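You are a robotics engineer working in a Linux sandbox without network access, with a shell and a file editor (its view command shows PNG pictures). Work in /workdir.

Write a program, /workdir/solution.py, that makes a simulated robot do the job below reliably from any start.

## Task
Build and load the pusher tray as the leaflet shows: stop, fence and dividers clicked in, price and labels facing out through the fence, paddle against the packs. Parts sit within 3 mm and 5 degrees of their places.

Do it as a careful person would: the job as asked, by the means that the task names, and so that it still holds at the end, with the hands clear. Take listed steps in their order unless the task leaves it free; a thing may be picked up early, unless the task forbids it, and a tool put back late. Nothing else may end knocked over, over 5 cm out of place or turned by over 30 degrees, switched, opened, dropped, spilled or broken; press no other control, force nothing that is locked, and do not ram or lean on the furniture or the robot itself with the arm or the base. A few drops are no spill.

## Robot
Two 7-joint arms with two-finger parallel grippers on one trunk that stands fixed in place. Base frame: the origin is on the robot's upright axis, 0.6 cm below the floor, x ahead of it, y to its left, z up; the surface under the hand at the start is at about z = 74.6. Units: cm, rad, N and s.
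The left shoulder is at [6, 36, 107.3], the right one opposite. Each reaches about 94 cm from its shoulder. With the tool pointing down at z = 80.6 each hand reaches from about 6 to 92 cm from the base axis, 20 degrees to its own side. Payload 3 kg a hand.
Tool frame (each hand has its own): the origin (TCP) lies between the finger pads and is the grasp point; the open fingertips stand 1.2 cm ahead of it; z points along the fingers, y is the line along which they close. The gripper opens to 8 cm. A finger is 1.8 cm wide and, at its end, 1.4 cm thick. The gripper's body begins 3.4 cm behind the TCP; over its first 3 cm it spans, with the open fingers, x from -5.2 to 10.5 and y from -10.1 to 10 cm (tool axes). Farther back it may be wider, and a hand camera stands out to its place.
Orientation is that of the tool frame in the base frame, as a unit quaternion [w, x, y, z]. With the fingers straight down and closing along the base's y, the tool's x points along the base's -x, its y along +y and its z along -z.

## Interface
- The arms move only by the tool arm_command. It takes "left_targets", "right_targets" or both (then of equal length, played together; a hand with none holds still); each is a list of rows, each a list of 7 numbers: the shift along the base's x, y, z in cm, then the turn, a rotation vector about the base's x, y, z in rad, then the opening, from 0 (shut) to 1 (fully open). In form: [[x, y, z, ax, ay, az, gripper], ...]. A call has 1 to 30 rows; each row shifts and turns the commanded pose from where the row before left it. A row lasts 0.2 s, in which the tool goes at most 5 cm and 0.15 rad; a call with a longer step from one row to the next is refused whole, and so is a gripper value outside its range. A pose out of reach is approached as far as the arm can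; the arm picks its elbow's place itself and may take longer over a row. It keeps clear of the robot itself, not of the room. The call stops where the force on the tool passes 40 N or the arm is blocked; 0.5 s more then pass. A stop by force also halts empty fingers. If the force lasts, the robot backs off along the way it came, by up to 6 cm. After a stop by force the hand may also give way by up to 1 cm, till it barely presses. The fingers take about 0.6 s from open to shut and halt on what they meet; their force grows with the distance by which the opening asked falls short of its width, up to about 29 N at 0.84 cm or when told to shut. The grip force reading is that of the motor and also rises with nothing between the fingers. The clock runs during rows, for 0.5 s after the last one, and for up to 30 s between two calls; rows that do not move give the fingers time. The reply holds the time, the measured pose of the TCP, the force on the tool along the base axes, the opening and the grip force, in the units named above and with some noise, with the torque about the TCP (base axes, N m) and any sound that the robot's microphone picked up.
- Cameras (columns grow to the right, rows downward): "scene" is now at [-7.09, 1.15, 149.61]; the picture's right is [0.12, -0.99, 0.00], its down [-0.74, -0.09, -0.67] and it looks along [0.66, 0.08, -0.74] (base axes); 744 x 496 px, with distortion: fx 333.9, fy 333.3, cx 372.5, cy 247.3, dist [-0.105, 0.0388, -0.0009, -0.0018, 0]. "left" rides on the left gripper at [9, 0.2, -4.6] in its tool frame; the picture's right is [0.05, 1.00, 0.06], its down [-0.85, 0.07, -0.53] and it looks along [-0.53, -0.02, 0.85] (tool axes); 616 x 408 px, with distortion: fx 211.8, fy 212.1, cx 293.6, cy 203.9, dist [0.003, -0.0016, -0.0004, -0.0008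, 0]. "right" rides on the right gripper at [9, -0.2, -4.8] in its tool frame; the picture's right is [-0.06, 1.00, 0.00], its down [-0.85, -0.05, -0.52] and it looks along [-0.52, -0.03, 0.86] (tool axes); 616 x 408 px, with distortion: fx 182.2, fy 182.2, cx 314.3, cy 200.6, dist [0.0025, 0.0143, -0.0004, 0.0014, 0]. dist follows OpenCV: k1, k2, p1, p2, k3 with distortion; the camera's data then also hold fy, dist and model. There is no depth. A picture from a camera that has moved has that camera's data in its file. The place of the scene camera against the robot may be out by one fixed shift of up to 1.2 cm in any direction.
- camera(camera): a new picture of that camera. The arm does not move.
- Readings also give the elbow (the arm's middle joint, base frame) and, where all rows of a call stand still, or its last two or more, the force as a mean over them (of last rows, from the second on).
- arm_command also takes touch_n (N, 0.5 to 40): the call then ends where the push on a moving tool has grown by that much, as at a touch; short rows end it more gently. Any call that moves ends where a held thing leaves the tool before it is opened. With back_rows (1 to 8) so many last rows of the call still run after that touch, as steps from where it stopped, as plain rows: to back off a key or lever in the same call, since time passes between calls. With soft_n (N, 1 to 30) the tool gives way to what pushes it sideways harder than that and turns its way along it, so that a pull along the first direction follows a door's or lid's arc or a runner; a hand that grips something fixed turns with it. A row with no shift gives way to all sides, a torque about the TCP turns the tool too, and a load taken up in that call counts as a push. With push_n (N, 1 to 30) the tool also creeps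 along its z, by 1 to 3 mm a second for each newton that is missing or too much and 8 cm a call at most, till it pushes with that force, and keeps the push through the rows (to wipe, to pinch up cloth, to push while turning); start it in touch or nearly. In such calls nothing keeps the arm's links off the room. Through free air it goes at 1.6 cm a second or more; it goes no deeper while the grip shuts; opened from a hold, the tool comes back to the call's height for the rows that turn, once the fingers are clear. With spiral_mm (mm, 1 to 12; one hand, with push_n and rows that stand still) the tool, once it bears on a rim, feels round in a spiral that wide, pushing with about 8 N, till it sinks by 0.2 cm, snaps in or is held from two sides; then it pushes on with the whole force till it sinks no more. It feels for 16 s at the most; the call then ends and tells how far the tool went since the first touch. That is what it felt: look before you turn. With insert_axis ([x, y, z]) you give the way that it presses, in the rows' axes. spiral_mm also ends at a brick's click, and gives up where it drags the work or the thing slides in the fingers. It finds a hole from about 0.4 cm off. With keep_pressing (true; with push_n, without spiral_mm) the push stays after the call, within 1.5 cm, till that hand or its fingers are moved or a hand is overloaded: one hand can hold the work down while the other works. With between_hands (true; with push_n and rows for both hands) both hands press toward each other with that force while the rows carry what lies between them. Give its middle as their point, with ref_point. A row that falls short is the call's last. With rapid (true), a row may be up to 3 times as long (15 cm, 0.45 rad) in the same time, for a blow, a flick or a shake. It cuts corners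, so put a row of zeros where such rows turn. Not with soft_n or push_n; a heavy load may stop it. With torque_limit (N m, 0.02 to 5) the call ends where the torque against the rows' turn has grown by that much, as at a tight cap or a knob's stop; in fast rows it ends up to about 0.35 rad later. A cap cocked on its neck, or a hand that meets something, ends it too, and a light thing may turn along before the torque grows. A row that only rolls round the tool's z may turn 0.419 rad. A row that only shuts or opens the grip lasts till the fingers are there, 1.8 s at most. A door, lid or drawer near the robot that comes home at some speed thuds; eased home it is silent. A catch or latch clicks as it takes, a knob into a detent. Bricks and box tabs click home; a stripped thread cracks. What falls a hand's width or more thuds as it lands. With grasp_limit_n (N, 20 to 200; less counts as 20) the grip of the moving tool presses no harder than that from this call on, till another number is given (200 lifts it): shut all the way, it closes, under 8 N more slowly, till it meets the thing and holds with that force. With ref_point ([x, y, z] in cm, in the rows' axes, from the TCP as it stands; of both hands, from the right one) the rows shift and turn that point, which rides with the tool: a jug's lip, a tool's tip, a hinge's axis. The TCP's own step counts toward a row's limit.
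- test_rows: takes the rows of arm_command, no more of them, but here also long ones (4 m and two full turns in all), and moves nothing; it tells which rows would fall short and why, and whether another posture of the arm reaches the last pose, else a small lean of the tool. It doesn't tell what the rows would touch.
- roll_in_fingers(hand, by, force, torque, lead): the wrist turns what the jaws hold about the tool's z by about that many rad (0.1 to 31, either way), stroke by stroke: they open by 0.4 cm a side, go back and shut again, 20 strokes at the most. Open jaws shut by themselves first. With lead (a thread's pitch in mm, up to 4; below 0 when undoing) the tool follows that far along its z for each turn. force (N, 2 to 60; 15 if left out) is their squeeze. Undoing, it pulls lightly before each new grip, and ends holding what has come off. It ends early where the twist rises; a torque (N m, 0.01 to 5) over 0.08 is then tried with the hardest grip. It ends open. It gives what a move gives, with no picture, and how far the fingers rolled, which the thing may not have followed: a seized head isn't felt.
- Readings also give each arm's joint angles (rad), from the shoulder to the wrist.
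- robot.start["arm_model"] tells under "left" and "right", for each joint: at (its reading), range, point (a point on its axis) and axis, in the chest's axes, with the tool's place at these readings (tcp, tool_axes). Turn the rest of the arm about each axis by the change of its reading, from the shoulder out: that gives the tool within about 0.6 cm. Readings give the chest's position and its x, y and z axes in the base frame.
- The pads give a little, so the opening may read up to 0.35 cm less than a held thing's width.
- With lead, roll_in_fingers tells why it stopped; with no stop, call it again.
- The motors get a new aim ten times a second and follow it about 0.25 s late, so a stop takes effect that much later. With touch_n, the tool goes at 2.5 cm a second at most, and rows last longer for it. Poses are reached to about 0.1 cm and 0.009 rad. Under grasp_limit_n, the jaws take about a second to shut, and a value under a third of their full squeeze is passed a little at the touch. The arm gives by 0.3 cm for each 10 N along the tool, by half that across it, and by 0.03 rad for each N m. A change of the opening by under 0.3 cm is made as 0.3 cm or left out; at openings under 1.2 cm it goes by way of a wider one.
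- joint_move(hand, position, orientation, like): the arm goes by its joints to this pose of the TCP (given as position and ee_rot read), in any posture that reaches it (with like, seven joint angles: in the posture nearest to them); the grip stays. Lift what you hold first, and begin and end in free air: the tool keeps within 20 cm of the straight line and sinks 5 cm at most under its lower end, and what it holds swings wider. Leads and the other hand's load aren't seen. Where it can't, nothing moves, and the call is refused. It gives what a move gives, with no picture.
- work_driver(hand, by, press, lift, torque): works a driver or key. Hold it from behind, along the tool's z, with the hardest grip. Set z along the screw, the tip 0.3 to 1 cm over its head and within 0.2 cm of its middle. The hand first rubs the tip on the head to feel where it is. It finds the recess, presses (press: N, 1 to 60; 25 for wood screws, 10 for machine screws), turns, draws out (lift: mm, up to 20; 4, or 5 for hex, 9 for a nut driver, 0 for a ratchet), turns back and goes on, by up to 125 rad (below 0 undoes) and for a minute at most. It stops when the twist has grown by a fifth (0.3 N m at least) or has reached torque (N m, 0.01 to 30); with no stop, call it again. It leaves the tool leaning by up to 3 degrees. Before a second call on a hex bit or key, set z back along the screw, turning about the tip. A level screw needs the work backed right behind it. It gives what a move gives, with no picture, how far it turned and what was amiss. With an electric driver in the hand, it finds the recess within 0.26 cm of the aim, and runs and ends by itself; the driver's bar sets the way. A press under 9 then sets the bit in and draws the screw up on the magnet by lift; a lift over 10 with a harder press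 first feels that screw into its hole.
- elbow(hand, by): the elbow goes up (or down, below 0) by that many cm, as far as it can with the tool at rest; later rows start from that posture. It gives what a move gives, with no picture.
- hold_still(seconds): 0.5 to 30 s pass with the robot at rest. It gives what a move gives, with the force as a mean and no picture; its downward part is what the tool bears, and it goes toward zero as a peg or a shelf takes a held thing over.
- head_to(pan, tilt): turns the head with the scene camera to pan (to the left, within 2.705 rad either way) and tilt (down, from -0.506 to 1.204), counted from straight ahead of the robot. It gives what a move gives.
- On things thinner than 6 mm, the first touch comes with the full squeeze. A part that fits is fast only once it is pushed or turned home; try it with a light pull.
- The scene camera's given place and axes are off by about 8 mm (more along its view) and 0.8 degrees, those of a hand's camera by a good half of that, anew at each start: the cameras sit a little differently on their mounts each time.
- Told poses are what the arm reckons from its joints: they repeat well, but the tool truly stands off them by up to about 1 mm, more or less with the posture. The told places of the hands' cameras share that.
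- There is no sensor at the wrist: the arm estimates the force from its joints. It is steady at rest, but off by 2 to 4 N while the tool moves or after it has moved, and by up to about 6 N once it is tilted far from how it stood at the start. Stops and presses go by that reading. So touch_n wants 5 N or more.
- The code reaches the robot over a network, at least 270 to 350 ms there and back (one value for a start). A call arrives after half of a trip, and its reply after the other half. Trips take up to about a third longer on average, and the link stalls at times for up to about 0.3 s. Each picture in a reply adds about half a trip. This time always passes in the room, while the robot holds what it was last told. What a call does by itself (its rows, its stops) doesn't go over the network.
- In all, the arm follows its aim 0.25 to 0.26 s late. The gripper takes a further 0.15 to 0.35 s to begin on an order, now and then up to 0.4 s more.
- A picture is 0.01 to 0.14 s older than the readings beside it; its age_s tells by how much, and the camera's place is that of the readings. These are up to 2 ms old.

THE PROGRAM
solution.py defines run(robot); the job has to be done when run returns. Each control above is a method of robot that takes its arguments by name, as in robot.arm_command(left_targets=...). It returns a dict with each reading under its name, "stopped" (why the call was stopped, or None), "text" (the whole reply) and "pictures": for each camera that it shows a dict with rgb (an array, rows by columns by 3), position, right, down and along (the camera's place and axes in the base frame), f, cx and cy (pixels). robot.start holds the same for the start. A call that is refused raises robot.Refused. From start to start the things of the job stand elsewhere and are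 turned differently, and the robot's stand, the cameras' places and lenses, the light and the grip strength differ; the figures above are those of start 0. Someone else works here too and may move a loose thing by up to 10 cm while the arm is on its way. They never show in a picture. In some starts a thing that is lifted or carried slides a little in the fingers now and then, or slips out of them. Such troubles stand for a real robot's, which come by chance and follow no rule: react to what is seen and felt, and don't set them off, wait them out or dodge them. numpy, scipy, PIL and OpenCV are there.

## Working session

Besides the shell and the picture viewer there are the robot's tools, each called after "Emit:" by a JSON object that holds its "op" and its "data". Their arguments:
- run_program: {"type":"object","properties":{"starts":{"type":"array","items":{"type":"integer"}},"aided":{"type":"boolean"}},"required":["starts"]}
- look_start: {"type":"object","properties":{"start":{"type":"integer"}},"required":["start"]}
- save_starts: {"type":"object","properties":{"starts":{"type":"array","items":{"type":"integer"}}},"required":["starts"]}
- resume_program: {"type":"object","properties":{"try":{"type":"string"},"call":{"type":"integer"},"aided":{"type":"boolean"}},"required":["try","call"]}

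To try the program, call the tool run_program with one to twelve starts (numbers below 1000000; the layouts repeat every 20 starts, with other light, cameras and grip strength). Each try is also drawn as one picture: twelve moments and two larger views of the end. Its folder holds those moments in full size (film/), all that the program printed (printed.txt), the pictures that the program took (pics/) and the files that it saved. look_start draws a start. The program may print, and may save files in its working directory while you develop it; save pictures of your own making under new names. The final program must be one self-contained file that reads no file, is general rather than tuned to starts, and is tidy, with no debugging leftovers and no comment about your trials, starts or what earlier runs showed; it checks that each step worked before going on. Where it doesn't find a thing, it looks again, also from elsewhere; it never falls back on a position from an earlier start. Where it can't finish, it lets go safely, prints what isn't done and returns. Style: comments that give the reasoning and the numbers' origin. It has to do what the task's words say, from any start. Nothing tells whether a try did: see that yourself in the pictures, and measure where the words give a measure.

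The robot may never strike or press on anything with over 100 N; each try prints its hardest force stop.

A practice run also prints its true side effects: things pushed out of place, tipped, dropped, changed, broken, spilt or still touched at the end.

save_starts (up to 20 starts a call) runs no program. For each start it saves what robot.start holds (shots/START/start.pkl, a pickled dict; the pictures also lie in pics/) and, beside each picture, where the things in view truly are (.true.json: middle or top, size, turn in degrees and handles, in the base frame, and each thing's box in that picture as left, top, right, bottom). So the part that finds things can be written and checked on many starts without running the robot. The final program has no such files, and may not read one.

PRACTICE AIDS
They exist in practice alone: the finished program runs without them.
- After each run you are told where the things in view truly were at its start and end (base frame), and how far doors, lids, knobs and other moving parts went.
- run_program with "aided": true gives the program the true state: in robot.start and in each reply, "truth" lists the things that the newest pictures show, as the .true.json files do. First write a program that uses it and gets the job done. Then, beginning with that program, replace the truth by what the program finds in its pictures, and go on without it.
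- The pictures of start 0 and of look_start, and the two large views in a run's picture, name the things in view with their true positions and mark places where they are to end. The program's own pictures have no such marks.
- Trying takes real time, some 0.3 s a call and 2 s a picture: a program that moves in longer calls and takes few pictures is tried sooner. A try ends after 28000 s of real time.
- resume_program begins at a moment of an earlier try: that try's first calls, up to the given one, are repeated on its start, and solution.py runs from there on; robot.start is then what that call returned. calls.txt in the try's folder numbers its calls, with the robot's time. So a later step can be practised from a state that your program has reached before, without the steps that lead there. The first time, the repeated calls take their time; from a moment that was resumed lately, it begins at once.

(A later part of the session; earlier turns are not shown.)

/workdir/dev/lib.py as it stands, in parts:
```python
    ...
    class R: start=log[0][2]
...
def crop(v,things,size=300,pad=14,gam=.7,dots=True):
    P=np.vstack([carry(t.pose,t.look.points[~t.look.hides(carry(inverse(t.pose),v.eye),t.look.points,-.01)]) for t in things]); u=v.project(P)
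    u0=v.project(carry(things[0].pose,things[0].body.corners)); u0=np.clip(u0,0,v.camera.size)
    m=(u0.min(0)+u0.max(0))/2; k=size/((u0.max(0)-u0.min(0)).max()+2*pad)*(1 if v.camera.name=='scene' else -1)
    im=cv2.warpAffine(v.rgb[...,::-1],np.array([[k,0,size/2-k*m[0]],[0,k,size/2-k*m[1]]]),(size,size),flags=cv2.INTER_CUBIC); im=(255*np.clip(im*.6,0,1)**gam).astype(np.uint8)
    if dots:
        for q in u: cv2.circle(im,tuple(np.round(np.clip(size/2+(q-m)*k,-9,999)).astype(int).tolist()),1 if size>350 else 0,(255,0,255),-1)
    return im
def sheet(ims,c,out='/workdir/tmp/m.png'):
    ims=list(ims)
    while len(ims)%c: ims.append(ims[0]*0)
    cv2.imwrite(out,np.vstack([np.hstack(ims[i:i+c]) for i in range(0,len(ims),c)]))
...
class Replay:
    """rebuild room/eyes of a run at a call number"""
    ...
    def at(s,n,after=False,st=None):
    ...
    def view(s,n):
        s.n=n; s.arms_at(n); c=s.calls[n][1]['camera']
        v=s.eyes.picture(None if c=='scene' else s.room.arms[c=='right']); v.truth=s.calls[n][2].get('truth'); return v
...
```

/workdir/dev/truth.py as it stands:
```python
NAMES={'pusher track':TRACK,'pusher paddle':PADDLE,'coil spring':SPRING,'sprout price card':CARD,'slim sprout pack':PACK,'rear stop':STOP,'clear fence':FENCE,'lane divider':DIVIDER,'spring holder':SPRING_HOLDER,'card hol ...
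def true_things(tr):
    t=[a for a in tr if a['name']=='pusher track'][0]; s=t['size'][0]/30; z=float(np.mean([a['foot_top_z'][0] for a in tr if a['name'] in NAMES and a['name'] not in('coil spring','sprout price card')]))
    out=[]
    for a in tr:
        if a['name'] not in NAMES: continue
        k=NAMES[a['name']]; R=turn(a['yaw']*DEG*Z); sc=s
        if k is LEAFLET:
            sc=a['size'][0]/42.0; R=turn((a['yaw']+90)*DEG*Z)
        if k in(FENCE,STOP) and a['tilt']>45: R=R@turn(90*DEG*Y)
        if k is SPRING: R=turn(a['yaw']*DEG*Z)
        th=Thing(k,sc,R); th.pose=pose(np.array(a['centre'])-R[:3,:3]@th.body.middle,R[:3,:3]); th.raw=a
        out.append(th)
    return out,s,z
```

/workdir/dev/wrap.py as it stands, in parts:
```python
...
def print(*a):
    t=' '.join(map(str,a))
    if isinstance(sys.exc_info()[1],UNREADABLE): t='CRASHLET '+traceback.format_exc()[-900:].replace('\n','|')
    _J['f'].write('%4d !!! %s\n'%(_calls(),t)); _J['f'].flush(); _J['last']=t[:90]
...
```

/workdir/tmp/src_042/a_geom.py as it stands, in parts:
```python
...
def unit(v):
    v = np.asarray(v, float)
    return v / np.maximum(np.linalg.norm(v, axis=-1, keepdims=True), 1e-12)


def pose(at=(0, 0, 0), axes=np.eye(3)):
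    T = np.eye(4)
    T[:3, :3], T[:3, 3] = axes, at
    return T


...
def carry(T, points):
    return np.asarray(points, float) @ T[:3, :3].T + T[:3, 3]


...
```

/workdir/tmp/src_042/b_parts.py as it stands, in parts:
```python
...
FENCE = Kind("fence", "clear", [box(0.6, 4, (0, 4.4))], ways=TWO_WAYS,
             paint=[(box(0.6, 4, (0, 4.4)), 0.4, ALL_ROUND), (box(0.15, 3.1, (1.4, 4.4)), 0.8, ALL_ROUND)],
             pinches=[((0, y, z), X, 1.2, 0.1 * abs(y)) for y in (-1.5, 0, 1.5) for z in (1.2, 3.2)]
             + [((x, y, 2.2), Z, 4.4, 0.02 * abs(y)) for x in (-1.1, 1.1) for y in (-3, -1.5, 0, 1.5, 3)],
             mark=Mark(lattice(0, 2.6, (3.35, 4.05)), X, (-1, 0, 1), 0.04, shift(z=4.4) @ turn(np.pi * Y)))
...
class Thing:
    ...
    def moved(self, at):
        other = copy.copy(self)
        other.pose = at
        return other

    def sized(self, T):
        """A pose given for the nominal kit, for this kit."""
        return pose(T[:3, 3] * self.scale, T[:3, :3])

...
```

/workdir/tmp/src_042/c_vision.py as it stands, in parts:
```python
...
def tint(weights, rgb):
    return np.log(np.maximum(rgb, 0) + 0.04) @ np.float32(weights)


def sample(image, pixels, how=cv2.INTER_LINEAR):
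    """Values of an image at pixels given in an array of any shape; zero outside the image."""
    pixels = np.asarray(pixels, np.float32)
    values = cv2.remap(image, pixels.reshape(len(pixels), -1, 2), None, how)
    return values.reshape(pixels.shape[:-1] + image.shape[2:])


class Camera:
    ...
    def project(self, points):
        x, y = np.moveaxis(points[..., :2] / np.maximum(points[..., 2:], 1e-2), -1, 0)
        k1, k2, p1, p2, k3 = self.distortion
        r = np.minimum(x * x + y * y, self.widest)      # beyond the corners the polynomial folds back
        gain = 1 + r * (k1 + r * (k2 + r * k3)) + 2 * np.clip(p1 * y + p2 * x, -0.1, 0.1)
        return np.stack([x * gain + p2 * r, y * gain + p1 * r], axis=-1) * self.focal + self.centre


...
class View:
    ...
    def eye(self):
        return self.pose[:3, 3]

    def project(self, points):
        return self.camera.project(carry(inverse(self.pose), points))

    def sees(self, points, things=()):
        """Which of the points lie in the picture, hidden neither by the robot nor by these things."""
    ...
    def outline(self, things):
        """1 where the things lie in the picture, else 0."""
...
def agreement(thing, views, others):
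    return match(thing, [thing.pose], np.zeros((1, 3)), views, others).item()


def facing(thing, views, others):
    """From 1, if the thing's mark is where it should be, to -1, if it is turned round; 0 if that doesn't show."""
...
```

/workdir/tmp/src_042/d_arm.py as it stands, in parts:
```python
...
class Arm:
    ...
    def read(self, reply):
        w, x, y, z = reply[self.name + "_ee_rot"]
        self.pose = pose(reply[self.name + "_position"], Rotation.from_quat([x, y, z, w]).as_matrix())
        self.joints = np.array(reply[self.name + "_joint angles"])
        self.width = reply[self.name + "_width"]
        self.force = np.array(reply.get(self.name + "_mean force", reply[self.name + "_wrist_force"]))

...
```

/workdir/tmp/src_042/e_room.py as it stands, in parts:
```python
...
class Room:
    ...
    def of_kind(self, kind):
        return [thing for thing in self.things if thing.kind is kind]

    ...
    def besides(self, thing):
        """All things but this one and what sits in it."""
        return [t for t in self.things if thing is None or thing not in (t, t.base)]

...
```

```bash
cd /workdir && cat src/g_eyes.py
```

```text
# ---------------------------------------------------------------------------------------------
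# Looking: where to hold the cameras, and keeping the room's things up to date
# ---------------------------------------------------------------------------------------------

FOUND = 0.5         # the least merit of a thing that is really there
SUPPORTED = 0.4     # the least edge support of a thing that is where it was expected
ROUGHLY = spread((2, 2, 0), (0, 0, 0.2), 0.07)
FROM_AFAR = 12, 8, 5, 3, 2, 2       # reaches for a fit that may begin a centimetre or so off
TRACK_FREEDOM = spread((0.3, 0.3, 0.01), (0.0003, 0.0003, 0.03))
# How much a part can shift and turn where it sits, along its own axes.
PLAY = {PADDLE: ((0.5, 0.05, 0.02), (0.002, 0.002, 0.01)), SPRING: (0.1, 0.01),
        CARD: ((0.1, 0.05, 0.005), (0.02, 0.005, 0.01)), PACK: ((0.3, 0.3, 0.03), (0.005, 0.005, 0.05))}


class Eyes:
    def __init__(self, robot, room):
        self.robot, self.room = robot, room
        pictures = robot.start["pictures"]
        self.cameras = {name: Camera(name, picture) for name, picture in pictures.items()}
        self.mounts = {arm: inverse(arm.pose) @ told_pose(pictures[arm.name]) for arm in room.arms}

    def picture(self, arm=None):
        """A view from that arm's camera, or from the scene camera."""
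        name = arm.name if arm else "scene"
        picture = self.robot.camera(camera=name)["pictures"][name]
        balls = [a.balls(a.pose, a.joints, a.width) for a in self.room.arms]
        return View(self.cameras[name], picture, [(centres[0], radii) for centres, radii in balls],
                    self.area(self.room.footing.mean(axis=0) - 4 * X, 23, 42, 2).reshape(-1, 3))

    def area(self, middle, half_x, half_y, step=0.6):
        return grid((*middle[:2], self.room.table), half_x, half_y, step)

    def look(self, arm, points, bearings, elevation, distance, unlike=()):
        """A view of the points, as nearly as can be along one of the bearings, that steep and from that far.

        It is taken from another side than the views given as unlike.
        """
        room, points = self.room, np.reshape(points, (-1, 3))
        bearing, steep, extra, nod = np.reshape(np.meshgrid(
            bearings[0] + np.arange(0, 360, 18) * DEG, np.arange(elevation % 12 + 18, 90, 12) * DEG,
            (0, 6, 13, 22), (0, 20 * DEG)), (4, -1))
        level = np.c_[np.cos(bearing), np.sin(bearing), 0 * bearing]
        sight, along = [level * np.cos(a)[:, None] - np.outer(np.sin(a), Z) for a in (steep, steep + nod)]
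        eyes = np.tile(np.eye(4), (len(level), 1, 1))
        eyes[:, :3] = np.stack([np.cross(Z, level), np.cross(along, np.cross(Z, level)), along,
                                points.mean(axis=0) - sight * (distance + extra)[:, None]], axis=2)
        tools = eyes @ inverse(self.mounts[arm])
        joints, strain = arm.postures(tools)
        off_bearing = np.arccos(np.cos(np.subtract.outer(bearing, bearings)).max(axis=1))
        costs = 2 * strain + off_bearing / (25 * DEG) + abs(steep / DEG - elevation) / 14 + extra / 8 + nod
        for T in arm.shunned:
            costs += 3 * (np.linalg.norm((tools - T)[:, :3, 3], axis=1) < 6)
        for view in unlike:
            costs += 8 * ramp(np.linalg.norm(sight - unit(points.mean(axis=0) - view.eye), axis=1), 0.9, 0.3)
        choices = []
        for number in np.argsort(costs):
            if np.isinf(costs[number]) or len(choices) > 5 and costs[number] > sorted(choices)[5][0]:
                break
            if room.passing_gaps(arm, tools[[number]], joints[[number]])[0] > 2.5:
                hidden = self.hidden(points, eyes[number], arm.balls(tools[number], joints[number], OPEN), arm)
                choices.append((costs[number] + 8 * hidden.mean(), number))
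        if not arm.load:
            arm.opening = OPEN
        for _, number in sorted(choices)[:6]:
            if room.travel(arm, tools[number], roughly=True):       # the robot may hold it off the other arm
                return self.picture(arm)
        return None

    def hidden(self, points, eye, own_balls, arm):
        """Which points a camera at that pose would not see for the arms or the things."""
        other, place = self.room.other(arm), eye[:3, 3]
        rays, far = unit(points - place), np.linalg.norm(points - place, axis=1)
        hidden = np.zeros(len(points), bool)
        for centres, radii in (own_balls, other.balls(other.pose, other.joints, other.width)):
            ahead = rays @ (centres[0] - place).T
            across = ((centres[0] - place) ** 2).sum(axis=1) - ahead ** 2
            hidden |= ((across < radii ** 2) & (ahead > 2.5) & (ahead < far[:, None])).any(axis=1)
        for thing in self.room.things:
            if thing.gap(points).min() > 0.05:      # not the one that is being looked at
                back = inverse(thing.pose)
                hidden |= thing.body.hides(carry(back, place), carry(back, points), 0)
        return hidden

    def sweep(self, arm, sights):
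        """Views for rows of (point, bearing outward from the shoulder's, elevation, distance), in degrees."""
        self.room.park(self.room.other(arm))
        views = []
        for point, bearing, elevation, distance in sights:
            out = point - arm.shoulder
            views.append(self.look(arm, point, [np.arctan2(out[1], out[0]) + bearing * DEG * arm.side], elevation, distance))
        return [view for view in views if view]

    def nearer_arm(self, point):
        return min(self.room.arms, key=lambda arm: np.linalg.norm(point - arm.shoulder))

    def views_round(self, thing):
        return self.sweep(self.nearer_arm(thing.middle), [(thing.middle, bearing, 55, 22) for bearing in (-50, 10, 70)])

    def views_of_table(self, round_):
        """Four views by each hand, of the table before the track and beside it; other ones in each round."""
        middle, views = self.room.track.middle, []
        for arm in self.room.arms:
            views += self.sweep(arm, [(middle + (x, y * arm.side, 2), bearing - 35 * round_, elevation, 36 + 4 * round_)
                                      for x, y, bearing, elevation in
                                      ((-17, 6, 20, 78), (14, 30, 0, 65), (0, 32, 50, 60), (-12, 30, 0, 75))])
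        return views

    # The first look round

    def find_track_and_leaflet(self):
        """Both are large enough for the scene camera, which tells the hands where they may go."""
        room = self.room
        for head in (None, (0, 0.95), (0.35, 0.85), (-0.35, 0.85)):
            if head:
                self.robot.head_to(pan=head[0], tilt=head[1])
            scene = [self.picture()]
            found = find(Thing(TRACK, 1, np.eye(4)), TRACK.rests[:1], self.area(60 * X, 32, 45, 1), scene, [], ROUGHLY)
            if found and found[0].merit > 0.7 * FOUND:
                room.things = found[:1]
                room.footing = box((-28, 45), 45, (0,)) + room.track.pose[:3, 3]
                if self.find_leaflet(room.track.middle + box((26,), (-15, 0, 15), (0,)), scene):
                    return
        raise Trouble("the track and the leaflet behind it are not to be seen")

    def find_leaflet(self, spots, views):
        """Seek the leaflet, which has a size of its own, near these spots. Tells whether it was found."""
        room, track = self.room, self.room.things[:1]
        pages = [page.moved(T) for page in [Thing(LEAFLET, scale, np.eye(4)) for scale in (0.97, 1.02, 1.07)]
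                 for spot in spots for T in guesses(page, ONE_WAY, (*spot[:2], room.table), views, track, 1)]
        found = ranked(measure(page, views, track, ROUGHLY, FROM_AFAR) for page in pages)
        # Its three columns of drawings are much alike, so a match may be one column off.
        found += [measure(page.moved(page.pose @ shift(y=y * page.scale)), views, track, ROUGHLY, FROM_AFAR)
                  for page in found[:2] for y in (-13, 0, 13)]
        found = [page for page in ranked(found) if page.merit > FOUND and not room.clashes(page, track)]
        note("search", found[0] if found else None, found[0] if found else None)  # DEV
        room.things[1:] = found[:1] or room.things[1:]
        return bool(found)

    def calibrate(self, round_):
        """Views from all sides give the track's pose and size, the table's height and how the cameras sit."""
        room, close = self.room, []
        track, leaflet = room.things[0], room.things[1:]
        for arm in room.arms:
            close += self.sweep(arm, [(track.middle, bearing + 15 * round_, elevation, distance) for bearing, elevation,
                                      distance in ((-55, 60, 29), (0, 45, 34), (10, 80, 25), (75, 58, 29))])
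        views = close + self.views_of_table(0)
        cameras = [self.cameras[arm.name] for arm in room.arms]
        freedom = spread((3, 3, 1.5), (0.001, 0.001, 0.1), 0.07)
        for guess in find(track, TRACK.rests[:1], self.area(track.middle, 14, 14, 1), close, [], ROUGHLY)[:1] + [track]:
            guess = guess.moved(guess.pose)
            fit({guess: freedom}, close, leaflet, (24, 16, 10, 6, 4), cameras)
            # Only the rail tells the track's front from its rear.
            guess = ranked(measure(guess.moved(guess.pose @ way), close, []) for way in TWO_WAYS)[0]
            fit({guess: freedom}, close, leaflet, (4, 3, 2), cameras)
            # Only views from farther off tell a small track from cameras that sit farther back.
            fit({guess: freedom}, views, leaflet, (7, 5, 4, 3, 3, 2, 2, 2), cameras)
            note("calibrate", track, guess, guess.scale)  # DEV
            if guess.support > 0.6 and len(close) > 5:
                track.resize(guess.scale)
                track.pose = pose(guess.pose[:3, 3]) @ turn(np.arctan2(guess.pose[1, 0], guess.pose[0, 0]) * Z)
                room.table = room.footing[:, 2] = track.pose[2, 3]
                return views
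            for owner in [*cameras, *views]:
                owner.error = np.eye(4)
        raise Trouble("the track could not be measured")

    def find_parts(self, views):
        """Find the loose parts, the plainest first, so that each is out of the way of the next search."""
        room = self.room
        missing = [Thing(kind, room.track.scale, np.eye(4)) for kind in
                   (DIVIDER, DIVIDER, PADDLE, STOP, SPRING_HOLDER, CARD_HOLDER, PACK, PACK, PACK, FENCE)]
        for round_ in range(3):
            views = self.views_of_table(round_) if round_ else views
            found = []
            for thing in missing:
                if self.search(thing, self.area(room.track.middle, 34, 56), views):
                    room.things.append(thing)
                    found.append(thing)
            for thing in found:     # once more, now that it is known what hides what
                self.search(thing, self.area(thing.middle, 1.2, 1.2), views)
                missing.remove(thing)
            if not missing:
                break
        for kind, holder_kind, seat in ((SPRING, SPRING_HOLDER, SPRING_IN_HOLDER), (CARD, CARD_HOLDER, CARD_IN_HOLDER)):
            for holder in room.of_kind(holder_kind):
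                room.things.append(Thing(kind, holder.scale, holder.pose @ holder.sized(seat)))
                room.things[-1].base = holder
        if missing:
            raise Trouble("not found: " + ", ".join(thing.kind.name for thing in missing))
        room.footing = np.vstack([carry(thing.pose, thing.body.corners) for thing in room.things])
        room.footing[:, 2], room.unseen = room.table, 0

    # Looking again

    def search(self, thing, area, views, fallen=False, least=FOUND):
        """Seek a thing in an area of the table. Tells whether it was found, with at least that merit.

        Mostly it lies on its usual face; else on another; and if it fell, maybe on or against other things.
        """
        room, rests = self.room, thing.kind.rests
        usual = rests[int(thing.kind in (FENCE, STOP))]
        others = room.besides(thing)
        found = find(thing, [usual], area, views, others)
        if thing.kind is not TRACK and (fallen or not found or found[0].merit < 0.6):
            for rest in rests:
                for candidate in find(thing, [rest], area, views, others) if rest is not usual else ():
                    candidate.merit -= 0 if fallen else 0.1
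                    found.append(candidate)
        if fallen and thing.kind is not TRACK:
            raised = [candidate for rest in rests for candidate in find(thing, [rest], area + LOW * Z, views, others)]
            for candidate in ranked(found)[:5] + ranked(raised)[:3]:
                for start in (candidate, tumbled(candidate, views, others)):
                    tilted = measure(start, views, others, ANYHOW)
                    tilted.merit -= 0.03 if room.propped(tilted, others) else 0.2   # a freer fit is always a little better
                    found.append(tilted)
        for candidate in found:     # what fell may have gone into a socket, which the shapes leave out
            candidate.merit -= room.clashes(candidate, others) * (0.08 if fallen else 1)
            candidate.merit += 0.02 * fallen * candidate.pose[2, :3] @ thing.pose[2, :3]     # in doubt, the same side is up
        best = next((candidate for candidate in ranked(found) if candidate.support > 0.3), None)    # colour alone deceives
        note("search", thing, best)  # DEV
        if not best or best.merit < least:
            return False
        thing.base = None
        room.move(thing, best.pose)
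        return True

    def confirm(self, thing, views):
        """Whether the views show the thing about where it was; if so, its pose is brought up to date."""
        # A part in the tray is measured against the track; a holder need not show as well as what it holds.
        if not views or thing.base and not self.confirm(thing.base, views) and thing.carrier is self.room.track:
            return False
        if thing.kind is TRACK:
            freedom = TRACK_FREEDOM
        elif thing.base:
            freedom = spread(*PLAY.get(thing.kind, (0.1, 0.01)), frame=thing.pose)
        else:
            freedom = ON_TABLE
        # A pack's label, tub and flange have edges some millimetres apart, on any of which a fit can catch.
        offsets = [(0, 0)] + [(0.5, 0), (-0.5, 0), (0, 0.35), (0, -0.35)] * (thing.kind is PACK)
        others, reaches = [t for t in self.room.things if t is not thing], (6, 4, 3, 2) if thing.base else (10, 6, 4, 3, 2)
        seen = ranked(measure(thing.moved(thing.pose @ shift(*by)), views, others, freedom, reaches) for by in offsets)[0]
        if thing.kind is TRACK and seen.support < 0.76:     # its long edges also fit if it has slid along itself
            slid = ranked(measure(seen.moved(seen.pose @ shift(x)), views, self.room.besides(thing))
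                          for x in np.arange(-9, 9.1, 1.5))[0]
            seen = slid if slid.merit > seen.merit + 0.04 and apart(slid.pose, seen.pose)[0] > 0.3 else seen
        note("confirm", thing, seen, seen.merit, facing(seen, views, self.room.besides(thing)))  # DEV
        if seen.support < SUPPORTED or thing.kind is SPRING and thing.base and covering(seen, views, self.room.besides(thing)) < 0:
            return False
        self.room.move(thing, seen.pose)
        return True

    def strayed(self, view):
        """The loose things that this view should show well, and does not."""
        room = self.room
        for thing in room.things:
            if not thing.base and thing.kind not in (LEAFLET, TRACK, SPRING, CARD) and not room.holder(thing):
                others, points = room.besides(thing), carry(thing.pose, thing.look.points[::4])
                clear = sample(view.uncovered(others, thing.kind.colour), view.project(points)).mean()
                if clear > 0.8 and unit(view.eye - thing.middle)[2] > 0.45:
                    if agreement(thing, [view], others) < 0.25:
                        note("STRAYED", thing, None, agreement(thing, [view], others))  # DEV
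                        yield thing

    def locate(self, thing):
        """Find a thing that is not where it was: first from close above that place, then on the whole table.

        Gives the views in which it was found.
        """
        around = np.r_[thing.middle[:2], self.room.table + 2]
        for round_ in range(4):
            if round_ < 2:
                views = self.sweep(self.nearer_arm(around), [(around, bearing + 40 * round_, elevation, 28) for bearing, elevation
                                                             in ((-60, 50), (0, 85), (0, 42), (60, 50))])
                area = self.area(around, 18, 18)
            else:
                views, area = self.views_of_table(round_ - 2), self.area(self.room.track.middle, 34, 56)
            if not views:
                continue
            if thing.base:
                near, carrier = best_views(thing.middle, views), thing.carrier
                if (self.confirm(carrier, near) or self.search(carrier, area, views)) and self.confirm(thing, near):
                    return views
            # Of the spring's colour there is only its hub to see.
            if self.search(thing, area, views, fallen=True, least=FOUND - 0.08 * (thing.kind is SPRING) - 0.02 * round_):
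                return views
            if self.search_nests(thing, views):
                return views
        raise Trouble(f"the {thing.kind.name} is nowhere to be seen")

    def search_nests(self, thing, views):
        """Tells whether the spring or the card has fallen into its holder or its seat, where little of it shows."""
        room = self.room
        nests = {SPRING: [(SPRING_HOLDER, SPRING_IN_HOLDER), (PADDLE, SPRING_IN_PADDLE)],
                 CARD: [(CARD_HOLDER, CARD_IN_HOLDER), (TRACK, CARD_SEAT)]}
        for (kind, seat), way in itertools.product(nests.get(thing.kind, ()), TWO_WAYS):
            base = room.of_kind(kind)[0]
            guess = thing.moved(base.pose @ thing.sized(seat) @ way)
            guess.base, near, others = base, best_views(guess.middle, views), room.besides(thing)
            fit({guess: spread(*PLAY[thing.kind], frame=guess.pose)}, near or views, others)
            note("nest", thing, guess, (covering if thing.kind is SPRING else facing)(guess, near, others))  # DEV
            if guess.support > SUPPORTED and (covering(guess, near, others) > 0 if thing.kind is SPRING
                                              else agreement(guess, near, others) > 0.4):
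                thing.pose, thing.base = guess.pose, base
                return True
        return False

    def find_lost(self):
        """Find what has gone astray, and see whether it has shoved its neighbours."""
        room, done = self.room, []
        while room.lost:
            thing = room.lost[-1]
            views = self.locate(thing)
            done.append(thing)
            for other in room.besides(thing):
                loose = not other.base and not room.holder(other) and other.kind is not LEAFLET
                if loose and other not in done and other.gap(thing.middle) < thing.body.radius + 5:
                    if not self.confirm(other, views):
                        room.lost.append(other)
            room.lost = [other for other in room.lost if other not in done]

    def read_card(self, card):
        """Look at one of the card's faces, to see which is the printed one. Tells whether the card is there."""
        arm = self.nearer_arm(card.middle)
        self.room.park(self.room.other(arm))
        bearings = np.arctan2(card.pose[1, 1], card.pose[0, 1]) + np.array([0, np.pi])
        for _ in range(3):
            view = self.look(arm, carry(card.pose, card.look.points[::6]), bearings, 40, 18)
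            if not view or not self.confirm(card, [view]):
                return False
            if facing(card, [view], self.room.besides(card)) > 0.2:
                break
            arm.shunned.append(arm.pose)
        return True

    def watch(self, arm, thing, unlike=()):
        """A hand's own camera sees a flat part edge on; so the other hand looks at its face, if it can."""
        bearings = np.arctan2(arm.pose[1, 1], arm.pose[0, 1]) + np.array([25, -25, 155, -155]) * DEG
        points = carry(thing.pose, thing.look.points[::max(1, len(thing.look.points) // 30)])
        view = self.look(self.room.other(arm), points, bearings, 35, 22, unlike)
        if arm.load:
            arm.check_load()
        return [view] if view else []

    def views_at_hand(self, arm, thing):
        return self.watch(arm, thing) + [self.picture(arm)]

    def fit_load(self, arm, start, give, views, with_track=False):
        """Copies of the load and the track, fitted to the views; the load may slide by about give from its start."""
        load, track = arm.load.moved(start), self.room.track.moved(self.room.track.pose)
        turning = give / 4 * (load.kind is not SPRING)      # it is round, so that its turn neither shows nor matters
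        slip = spread((give, 0.05, give), (0.015, turning, 0.015), frame=arm.pose)
        slip[:3, 3:6] = np.cross(slip[3:6, 3:6].T, (start - arm.pose)[:3, 3]).T     # it turns about the pads
        others = [t for t in self.room.things[1:] if t is not arm.load]
        fit({load: slip, track: TRACK_FREEDOM} if with_track else {load: slip}, views, others, (7, 4, 3, 2, 2))
        return load, track

    def likeliest_slide(self, arm, unmoved, views):
        """A copy of the load where it best fits the views if it has slid away from the unmoved pose."""
        load = arm.load
        turned = [arm.pose @ turn(angle * (load.kind is not SPRING) * Y) @ arm.hold for angle in np.arange(-15, 16) * 6 * DEG]
        # Its colour finds it from far off; its edges, from within half a centimetre.
        offsets = lattice(3, 0, 3) @ arm.pose[:3, :3].T
        scores = match(load, turned, offsets, views, [t for t in self.room.things if t is not load])
        number, offset = np.unravel_index(scores.argmax(), scores.shape)
        starts = [pose(offsets[offset]) @ turned[number]]
        starts += [pose(arm.pose[:3, :3] @ (0.9 * x, 0, 0.9 * z)) @ T for x in range(-5, 6) for z in range(-5, 6)
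                   for T in (turned[15:16] if (x + z) % 2 or max(abs(x), abs(z)) > 2 else turned[13:18:2])]
        fits = [self.fit_load(arm, T, 0.45, views)[0] for T in [load.pose, *filter(arm.could_hold, starts)]]
        for slid in fits:       # long slides are rare, and upward ones rarer
            distance, angle = slid.off(unmoved.pose)
            doubt = 0.01 * distance + np.clip(0.15 * (slid.middle - unmoved.middle)[2], 0, 0.1)
            slid.merit = slid.support - doubt if distance > 0.35 or angle > 5 * DEG else 0
        return ranked(fits)[0]

    def measure_load(self, arm, views, with_track):
        """See how the load sits in the fingers, in which it may have slid. Tells whether it was seen.

        While that is in doubt, views from other sides are added. The track is measured in the same
        views, so that errors of the cameras' poses cancel.
        """
        room, load = self.room, arm.load
        for count in range(1, 4):
            unmoved = self.fit_load(arm, load.pose, 0.15, views)[0]
            slid = self.likeliest_slide(arm, unmoved, views)
            lead = unmoved.support + 0.06 / count - slid.merit        # most loads don't slide
            seen = unmoved if lead > 0 else slid
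            note("weigh", load, seen, unmoved.support, slid.support, len(views))  # DEV
            if count == 3 or seen.support > 0.52 and (lead > 0.1 or lead < -0.1 and count > 1):
                break
            views += [new for new in self.watch(arm, load, views) if all(apart(new.pose, old.pose)[0] > 2 for old in views)]
        seen, track = self.fit_load(arm, seen.pose, 0.15, views, with_track)
        note("load", load, seen, unmoved.support, track.support if with_track else 0)  # DEV
        if seen.support < SUPPORTED or with_track and track.support < SUPPORTED:
            return False
        if load.kind is CARD and facing(seen, views, room.besides(load)) < -0.2:
            seen.pose = seen.pose @ CARD.mark.flip
        arm.hold = inverse(arm.pose) @ seen.pose
        room.move(load, seen.pose)
        room.move(room.track, track.pose)
        return True
```

```bash
cd /workdir && sed -n '/^def facing/,$p' src/c_vision.py; sed -n '/^def match/,/^def facing/p' src/c_vision.py | head -90; cat dev/lib.py
```

```text
def facing(thing, views, others):
    """From 1, if the thing's mark is where it should be, to -1, if it is turned round; 0 if that doesn't show."""
    mark, contrasts = thing.kind.mark, []
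    for view in views if mark else ():
        patches = [carry(thing.pose @ thing.sized(T), mark.patch * thing.scale) for T in (np.eye(4), mark.flip)]
        shown = view.sees(patches[0], others) & view.sees(patches[1], others)
        if thing.kind is FENCE:     # it takes on the tint of what lies behind it
            shown &= sample(view.outline(others), view.project(np.array(patches))).max(axis=0) == 0
        towards = unit(view.eye - thing.middle) @ thing.pose[:3, :3] @ mark.normal
        if shown.mean() > (0.18 if thing.kind is CARD else 0.5) and (towards if thing.kind is PACK else abs(towards)) > 0.45:
            here, flipped = [np.median(tint(mark.weights, sample(view.rgb, view.project(patch[shown])))) / mark.contrast
                             for patch in patches]
            # The card's two patches lie back to back, and only the nearer one shows.
            contrasts.append(np.sign(towards) * (2 * here - 1) if thing.kind is CARD else here - flipped)
    return np.clip(np.median(contrasts), -1, 1) if contrasts else 0


def covering(spring, views, others):
    """Above 0 if the spring's steel hides the colour of its seat, below 0 if that lies bare; 0 if neither shows.

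    Edges can't tell, since the seat has the spring's outline.
    """
    patch, bare = carry(spring.pose, lattice(0.5, 0.5, 0)), []
    for view in views:
        towards = unit(view.eye - spring.middle)
        if towards[2] > 0.65 and view.sees(patch + 1.6 * towards, others).all():
            bare.append(sample(view.map_of(spring.base.kind.colour), view.project(patch)).mean())
    return 0.42 - np.mean(bare) if bare else 0


def grid(centre, half_x, half_y, step):
    x, y = np.meshgrid(*[np.arange(-half, half + step / 2, step) for half in (half_x, half_y)], indexing="ij")
    return np.stack([x, y, 0 * x], axis=-1) + centre


def likely_spots(thing, height, area, views, others, count=4):
    """The places in an area (a grid on the table) where the views agree on the thing's colour."""
    points = area.reshape(-1, 3) + height * Z
    colour, seen = np.zeros((2, len(points)))
    for view in views:
        pixels = view.project(points)
        counts = sample(view.uncovered(others, thing.kind.colour), pixels) * unit(view.eye - points)[:, 2] ** 2
        colour += counts * sample(view.map_of(thing.kind.colour), pixels)
        seen += counts
    step = np.linalg.norm(area[1, 0] - area[0, 0])
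    heat = cv2.GaussianBlur((colour / (seen + 0.2)).reshape(area.shape[:2]), (0, 0), thing.kind.blot / step)
    # The floor and the neighbouring tables are coloured too, but run on for longer than any part.
    line = np.ones((1, int((2 * thing.body.radius + 8) / step) | 1))
    heat = np.minimum(*[cv2.morphologyEx(heat, cv2.MORPH_TOPHAT, way) for way in (line, line.T)]).ravel()
    least = 0.35 * heat.max()
    while count and heat.max() > least:
        spot = points[heat.argmax()]
        yield spot - height * Z
        heat[np.linalg.norm(points - spot, axis=1) < 4 * thing.kind.blot] = 0
        count -= 1


def best_views(point, views, count=5):
    """The views that show a point largest."""
    showing = [view for view in views if view.sees(point + box(1.5, 1.5, 0)).any()]
    return sorted(showing, key=lambda v: np.linalg.norm(v.eye - point) / v.camera.focal[0] ** 0.5)[:count]


def guesses(thing, rests, spot, views, others, count=3):
    """The likeliest poses of a thing that rests near a spot on the table."""
    turns = 4 * int(2 + 1.8 * min(thing.body.radius, 12))
    poses = [thing.resting(rest, spot, 2 * np.pi * k / turns) for rest in rests for k in range(turns)]
    within = 1 + 0.6 * thing.body.radius
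    offsets = grid(0, within, within, 0.3).reshape(-1, 3)
    scores = match(thing, poses, offsets, views, others).reshape(len(rests), turns, -1)
    found, least = [], max(0.8 * scores.max(), 0.2)
    while len(found) < count and scores.max() > least:
        rest, k, best = np.unravel_index(scores.argmax(), scores.shape)
        T = pose(offsets[best]) @ poses[rest * turns + k]
        if all(np.dot(thing.moved(T).off(old), (1, 5)) > 1 for old in found):
            found.append(T)
        alike = (k + np.arange(-(turns // 14), turns // 14 + 1)) % turns
        scores[rest][np.ix_(alike, np.linalg.norm(offsets - offsets[best], axis=1) < 0.4 * within)] = 0
    return found


def tumbled(thing, views, others):
    """A copy of the thing, tilted and shifted step by step toward the best match of its colour."""
    best = thing.pose
    for step in (1, 1, 0.6, 0.6, 0.3, 0.15):
        about = pose(carry(best, thing.body.middle))
        poses = [about @ turn(v * step * min(0.35, 2.5 / thing.body.radius)) @ inverse(about) @ best
                 for v in box(*[(-1, 0, 1)] * 3)]
        offsets = lattice(1, 1, 1) * 2.5 * step
        number, offset = np.unravel_index(match(thing, poses, offsets, views, others).argmax(), (27, len(offsets)))
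        best = pose(offsets[offset]) @ poses[number]
    return thing.moved(best)


def measure(thing, views, others, freedom=ON_TABLE, reaches=(8, 5, 3, 2, 2)):
    """A copy of the thing fitted to the views, with a merit: about the mean of edge support and colour match."""
    thing, others = thing.moved(thing.pose), [other for other in others if other is not thing]
    fit({thing: freedom}, views, others, reaches)
    if facing(thing, views, others) < -0.2:
        thing.pose = thing.pose @ thing.sized(thing.kind.mark.flip)
        fit({thing: freedom}, views, others, reaches)
    thing.merit = (thing.support + agreement(thing, views, others)) / 2
    if thing.kind.mark and (thing.kind is not PACK or thing.pose[2, 2] > 0.7):      # a pack's foot can pass for its flap
        thing.merit += 0.1 * (facing(thing, views, others) - 0.5)
    return thing


def find(thing, rests, area, views, others, freedom=ON_TABLE):
    """Copies of the thing at the places in the area where the views show the like of it, best first."""
    height = carry(thing.sized(rests[0]), thing.body.middle)[2]
    others = [other for other in others if other is not thing]
    candidates = []
    for spot in likely_spots(thing, height, area, views, others):
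        near = best_views(spot + height * Z, views)
        candidates += [measure(thing.moved(T), near, others, freedom) for T in guesses(thing, rests, spot, near, others)]
    return ranked(candidates)


def ranked(candidates):
    return sorted(candidates, key=lambda candidate: -candidate.merit)
def match(thing, poses, offsets, views, others):
    """How well, from 0 to 1, the thing's colour is where it should be, for each pose and offset.

    It is the overlap of the views' colour maps with drawings of the thing; colour just outside
    the drawing counts against it, and what the robot or another thing covers does not count.
    """
    common, total = np.zeros((2, len(poses), len(offsets)))
    corners = np.vstack([carry(T, thing.body.corners) for T in poses])
    middle = corners.mean(axis=0)
    for view in views:
        pixels = view.project(corners)
        zoom = np.clip(8 * thing.body.radius, 40, 100) / np.ptp(pixels, axis=0).max()
        moves = (view.project(middle + offsets) - view.project(middle)) * zoom
        border, size = int(abs(moves).max()) + 2, np.int32(np.ptp(pixels, axis=0) * zoom) + 8
        if border > 200:
            continue
        corner = pixels.min(axis=0) - 3 / zoom
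        counts = view.uncovered(others, thing.kind.colour)
        counts, shown = [cv2.warpAffine(image, np.c_[zoom * np.eye(2), border - zoom * corner], size + 2 * border)
                         for image in (counts, counts * view.map_of(thing.kind.colour))]

        def overlap(image, drawing):
            return sample(cv2.matchTemplate(image, drawing, cv2.TM_CCORR), border + moves)

        for number, T in enumerate(poses):
            # Drawn three times as large, since a polygon's rim pixels all count as inside.
            drawing = np.zeros(3 * size[::-1], np.float32)
            for hull, shade, normal in thing.kind.paint:
                points = carry(T, hull * thing.scale)
                if (view.eye - points[0]) @ T[:3, :3] @ normal >= 0:
                    fill(drawing, 3 * zoom * (view.project(points) - corner) + 1, max(shade, 0.01))
            drawing = cv2.resize(drawing, size, interpolation=cv2.INTER_AREA)
            around = cv2.dilate(np.float32(drawing > 0), np.ones((7, 7)))
            common[number] += 2 * overlap(shown, drawing)
            total[number] += overlap(counts, drawing ** 2) + overlap(shown ** 2, around)
    return common / (total + 20)


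def agreement(thing, views, others):
    return match(thing, [thing.pose], np.zeros((1, 3)), views, others).item()


def facing(thing, views, others):
# dev helpers: load the sources, truth -> things
import glob,json,pickle,sys,time,os
for _f in sorted(glob.glob('/workdir/src/*.py')): exec(compile(open(_f).read(),_f,'exec'))
exec(open('/workdir/dev/truth.py').read())
np.set_printoptions(precision=2,suppress=True,linewidth=170)
def load_run(d):
    """-> arms, cams, views (each with .call,.state), log"""
    log=pickle.load(open(d+'/log.pkl','rb'))
    class R: start=log[0][2]
    arms=[Arm(R,n,None) for n in('left','right')]
    files=[f for f in sorted(glob.glob(d+'/pics/*.png'),key=lambda f:int(os.path.basename(f).split('_')[0])) if not os.path.basename(f).startswith('000')]
    pts=np.array([(x,y,74.2) for x in range(40,86,2) for y in range(-44,45,2)],float)
    cams={}; views=[]
    for i,(name,kw,r) in enumerate(log):
        if 'left_position' in r: [a.read(r) for a in arms]
        if name=='camera':
            c=kw['camera']; f=files.pop(0); p=dict(r['pictures'][c],rgb=cv2.imread(f)[...,::-1])
            if c not in cams: cams[c]=Camera(c,p)
            v=View(cams[c],p,[(b[0][0],b[1]) for b in(a.balls(a.pose,a.joints,a.width) for a in arms)],pts); v.f=f; v.call=i; v.truth=r.get('truth'); v.tools=[a.pose for a in arms]; views.append(v)
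    return arms,cams,views,log
def layout(n):
    T={}
    for f in glob.glob(f'/workdir/shots/{n%20}/pics/*.true.json'):
        for a in json.load(open(f))['things']: T[(a['name'],tuple(a['centre']))]=a
    return true_things(list(T.values()))
def crop(v,things,size=300,pad=14,gam=.7,dots=True):
    P=np.vstack([carry(t.pose,t.look.points[~t.look.hides(carry(inverse(t.pose),v.eye),t.look.points,-.01)]) for t in things]); u=v.project(P)
    u0=v.project(carry(things[0].pose,things[0].body.corners)); u0=np.clip(u0,0,v.camera.size)
    m=(u0.min(0)+u0.max(0))/2; k=size/((u0.max(0)-u0.min(0)).max()+2*pad)*(1 if v.camera.name=='scene' else -1)
    im=cv2.warpAffine(v.rgb[...,::-1],np.array([[k,0,size/2-k*m[0]],[0,k,size/2-k*m[1]]]),(size,size),flags=cv2.INTER_CUBIC); im=(255*np.clip(im*.6,0,1)**gam).astype(np.uint8)
    if dots:
        for q in u: cv2.circle(im,tuple(np.round(np.clip(size/2+(q-m)*k,-9,999)).astype(int).tolist()),1 if size>350 else 0,(255,0,255),-1)
    return im
def sheet(ims,c,out='/workdir/tmp/m.png'):
    ims=list(ims)
    while len(ims)%c: ims.append(ims[0]*0)
    cv2.imwrite(out,np.vstack([np.hstack(ims[i:i+c]) for i in range(0,len(ims),c)]))
SURVEYS=sorted(glob.glob('/workdir/runs/00[78]_*'))
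def start_of(d): return int(d.rstrip('/').split('start')[-1])
def calibrated(d):
    arms,cams,views,log=load_run(d); e,p,s=pickle.load(open('/workdir/tmp/cal.pkl','rb'))[d]
    for c in cams: cams[c].error=e[c]
    return views,Thing(TRACK,s,p)
def note(*a): pass
KINDS={k.name:k for k in globals().copy().values() if isinstance(k,Kind)}
class Replay:
    """rebuild room/eyes of a run at a call number"""
    def __init__(s,d):
        s.d=d=glob.glob('/workdir/runs/'+d.replace(':','_start'))[0] if not os.path.isdir(d) else d
        s.log=pickle.load(open(d+'/log.pkl','rb')); s.states=pickle.load(open(d+'/states.pkl','rb'))
        s.calls=[l for l in s.log if l[0]!='test_rows']
        fs=[f for f in sorted(glob.glob(d+'/pics/*.png'),key=lambda f:int(os.path.basename(f).split('_')[0])) if not os.path.basename(f).startswith('000_')]
        s.files=dict(zip([i for i,l in enumerate(s.calls) if l[0]=='camera'],fs))
        s.start=dict(s.log[0][2]); s.start['pictures']={n:dict(p,rgb=cv2.imread(f'{d}/pics/000_{n}.png')[...,::-1]) for n,p in s.start['pictures'].items()}
        s.job=Job(s); s.room,s.eyes=s.job.room,s.job.eyes
    def camera(s,camera):
        return {'pictures':{camera:dict(s.calls[s.n][2]['pictures'][camera],rgb=cv2.imread(s.files[s.n])[...,::-1])}}
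    def arms_at(s,n):
        r=[l[2] for l in s.calls[:n+1] if 'left_position' in l[2]][-1]
        for a in s.room.arms: a.read(r); a.aim=a.pose; a.opening=a.width
    def at(s,n,after=False,st=None):
        st=(st or next((x for x in s.states if x[1]>=n+after),s.states[-1]))[4]; R=s.room
        R.things=[Thing(KINDS[k],sc,p) for k,sc,p,b in st['things']]
        for t,x in zip(R.things,st['things']): t.base=None if x[3] is None else R.things[x[3]]
        R.table,R.footing,R.unseen=st['table'],st['footing'],st['unseen']
        for k,e in st['cams'].items(): s.eyes.cameras[k].error=e
        s.arms_at(n)
        for a,(l,h,g,aim,o) in zip(R.arms,st['arms']):
            a.load=None if l is None else R.things[l]; a.hold=h; a.gripped=g
            if a.load: R.move(a.load,a.pose@h)
        s.job.seats={R.things[i]:v for i,v in st['seats'].items()}
        return R
    def view(s,n):
        s.n=n; s.arms_at(n); c=s.calls[n][1]['camera']
        v=s.eyes.picture(None if c=='scene' else s.room.arms[c=='right']); v.truth=s.calls[n][2].get('truth'); return v
def edge_crop(v,t,others,size=300,reach=3,pad=14):
    """dots: green found, red not"""
    e=Edges(v,t,others,reach); u0=np.clip(v.project(carry(t.pose,t.body.corners)),0,v.camera.size)
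    m=(u0.min(0)+u0.max(0))/2; k=size/((u0.max(0)-u0.min(0)).max()+2*pad)*(1 if v.camera.name=='scene' else -1)
    im=crop(v,[t],size,pad,dots=False)
    if len(e.miss):
        for q,mi,w in zip(v.project(e.points),e.miss,e.weight): cv2.circle(im,tuple(np.round(np.clip(size/2+(q-m)*k,-9,999)).astype(int).tolist()),1,(0,255,0) if w*np.exp(-(mi/.8)**2)>.4 else (255,0,255),-1)
    return im
def survey_views(r):
    end=[x[1] for x in r.states if x[2]=='survey']; end=end[0] if end else len(r.calls)-1
    R=r.at(end,st=next((x for x in r.states if x[2]=='survey'),None)); ns=[n for n in range(end+1) if r.calls[n][0]=='camera' and r.calls[n][1]['camera']!='scene']
    vs=[r.view(n) for n in ns]
    for v,n in zip(vs,ns): v.n=n
    T={}
    for v in vs:
        for a in v.truth or []: T[(a['name'],tuple(np.round(np.array(a['centre'])/2)))]=a
    return R,vs,(true_things(list(T.values()))[0] if T else None)
def any_survey(d):
    """views, track, true things"""
    if not os.path.exists(d+'/states.pkl'):
        vs,tr=calibrated(d); T={}
        for v in vs:
            for a in v.truth or []: T[(a['name'],tuple(np.round(np.array(a['centre'])/2)))]=a
        return [v for v in vs if v.camera.name!='scene'],tr,true_things(list(T.values()))[0]
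    R,vs,tr=survey_views(Replay(d)); return vs[:16],R.track,tr
ALL=SURVEYS+sorted(glob.glob('/workdir/runs/01[1-9]_*'))
def pmap(f,xs):
    from multiprocessing import Pool
    cv2.setNumThreads(0)
    with Pool(2) as p: yield from p.imap(f,xs)
```

```bash
cd /workdir && cat > tmp/t60.py <<'EOF'
exec(open('dev/lib.py').read())
r=Replay('042:241'); R=r.at(167); f=R.of_kind(FENCE)[0]
vs=[r.view(n) for n in (161,163,165,167)]
def con(thing,view,others):
    mark=thing.kind.mark
    patches=[carry(thing.pose@thing.sized(T),mark.patch*thing.scale) for T in (np.eye(4),mark.flip)]
    shown=view.sees(patches[0],others)&view.sees(patches[1],others)
    s2=shown&(sample(view.outline(others),view.project(np.array(patches))).max(axis=0)==0)
    tow=unit(view.eye-thing.middle)@thing.pose[:3,:3]@mark.normal
    return shown.mean(),s2.mean(),tow,[np.median(tint(mark.weights,sample(view.rgb,view.project(p))))/mark.contrast for p in patches],[np.median(sample(view.rgb,view.project(p)).mean(-1)) for p in patches]
print(f.pose)
for v in vs: print(con(f,v,R.besides(f)))
for T in (np.eye(4),f.sized(FENCE.mark.flip)):
    g=f.moved(f.pose@T); print(agreement(g,vs,R.besides(f)),facing(g,vs,R.besides(f)),[agreement(g,[v],R.besides(f)) for v in vs])
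sheet([crop(v,[f],400) for v in vs],4)
EOF
OMP_NUM_THREADS=1 python tmp/t60.py
```

```text
[[-1.    0.   -0.   32.17]
 [-0.    0.    1.    9.21]
 [ 0.    1.   -0.   81.38]
 [ 0.    0.    0.    1.  ]]
(np.float64(1.0), np.float64(0.7777777777777778), np.float64(-0.6498423305481261), [np.float32(-0.18790457), np.float32(0.23631491)], [np.float32(0.9604413), np.float32(0.31822565)])
(np.float64(1.0), np.float64(0.6190476190476191), np.float64(0.35292899680335876), [np.float32(0.045666844), np.float32(0.08562319)], [np.float32(0.84102947), np.float32(0.7552478)])
(np.float64(1.0), np.float64(0.2698412698412698), np.float64(0.44322225178974284), [np.float32(-0.018531084), np.float32(0.16748607)], [np.float32(0.9004257), np.float32(0.3865137)])
(np.float64(1.0), np.float64(1.0), np.float64(0.46780352275533876), [np.float32(-0.1433447), np.float32(-0.19587922)], [np.float32(0.9074442), np.float32(0.9285386)])
0.10732326309661801 -0.6986072 [0.14309453711789552, 0.11028209106171298, 0.17392409505997236, 0.020619776872523355]
0.1166810537657334 0.6986072 [0.1568196143953076, 0.12097539861054148, 0.1949051588451232, 0.02044726088462243]
```

View /workdir/tmp/m.png

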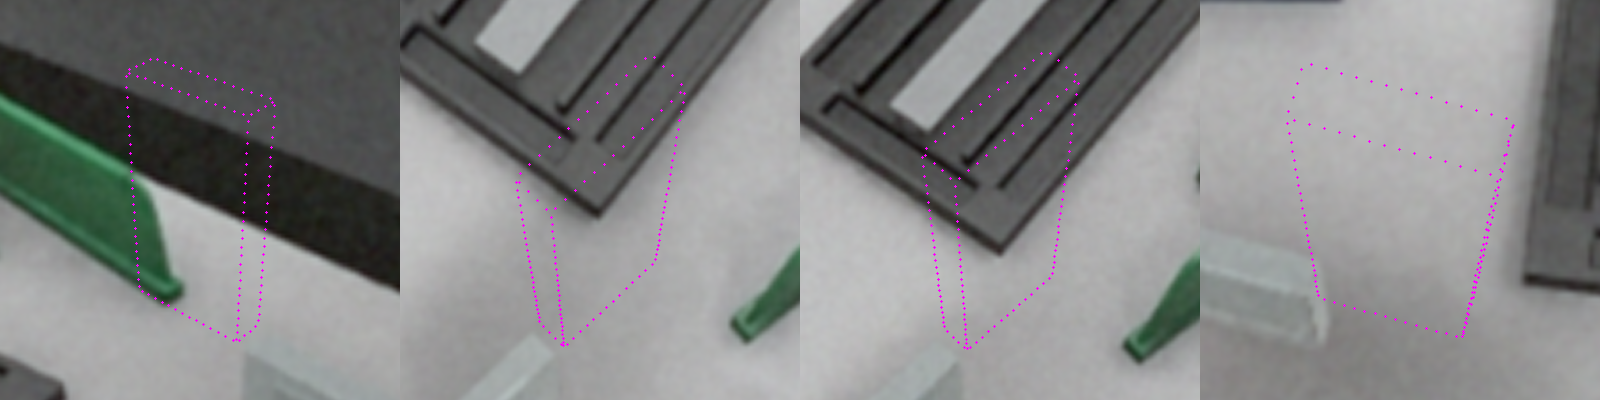

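```bash
cd /workdir && sed -i 's/R=r.at(167)/R=r.at(169)/' tmp/t60.py && OMP_NUM_THREADS=1 python tmp/t60.py
```

```text
[[ 1.   -0.01 -0.   32.1 ]
 [ 0.01  1.    0.   17.77]
 [ 0.   -0.    1.   73.05]
 [ 0.    0.    0.    1.  ]]
(np.float64(1.0), np.float64(1.0), np.float64(0.6166572288037939), [np.float32(1.4248178), np.float32(1.3241724)], [np.float32(0.7886112), np.float32(0.6032463)])
(np.float64(1.0), np.float64(1.0), np.float64(-0.28989354481748103), [np.float32(1.3896124), np.float32(0.5324513)], [np.float32(0.9438631), np.float32(0.79048854)])
(np.float64(1.0), np.float64(1.0), np.float64(-0.37994544373068), [np.float32(1.2653437), np.float32(0.90617764)], [np.float32(0.9072559), np.float32(0.6915502)])
(np.float64(1.0), np.float64(1.0), np.float64(-0.35454333362465473), [np.float32(1.4391239), np.float32(0.7347964)], [np.float32(0.899056), np.float32(0.7028525)])
0.8924218014413723 0.10064542 [0.9202979738604331, 0.8089466772640714, 0.8510870434638512, 0.7903804209764014]
0.8592244482950541 -0.10064542 [0.9025304729855359, 0.7648757294861621, 0.8266890881316244, 0.7256084858431671]
```

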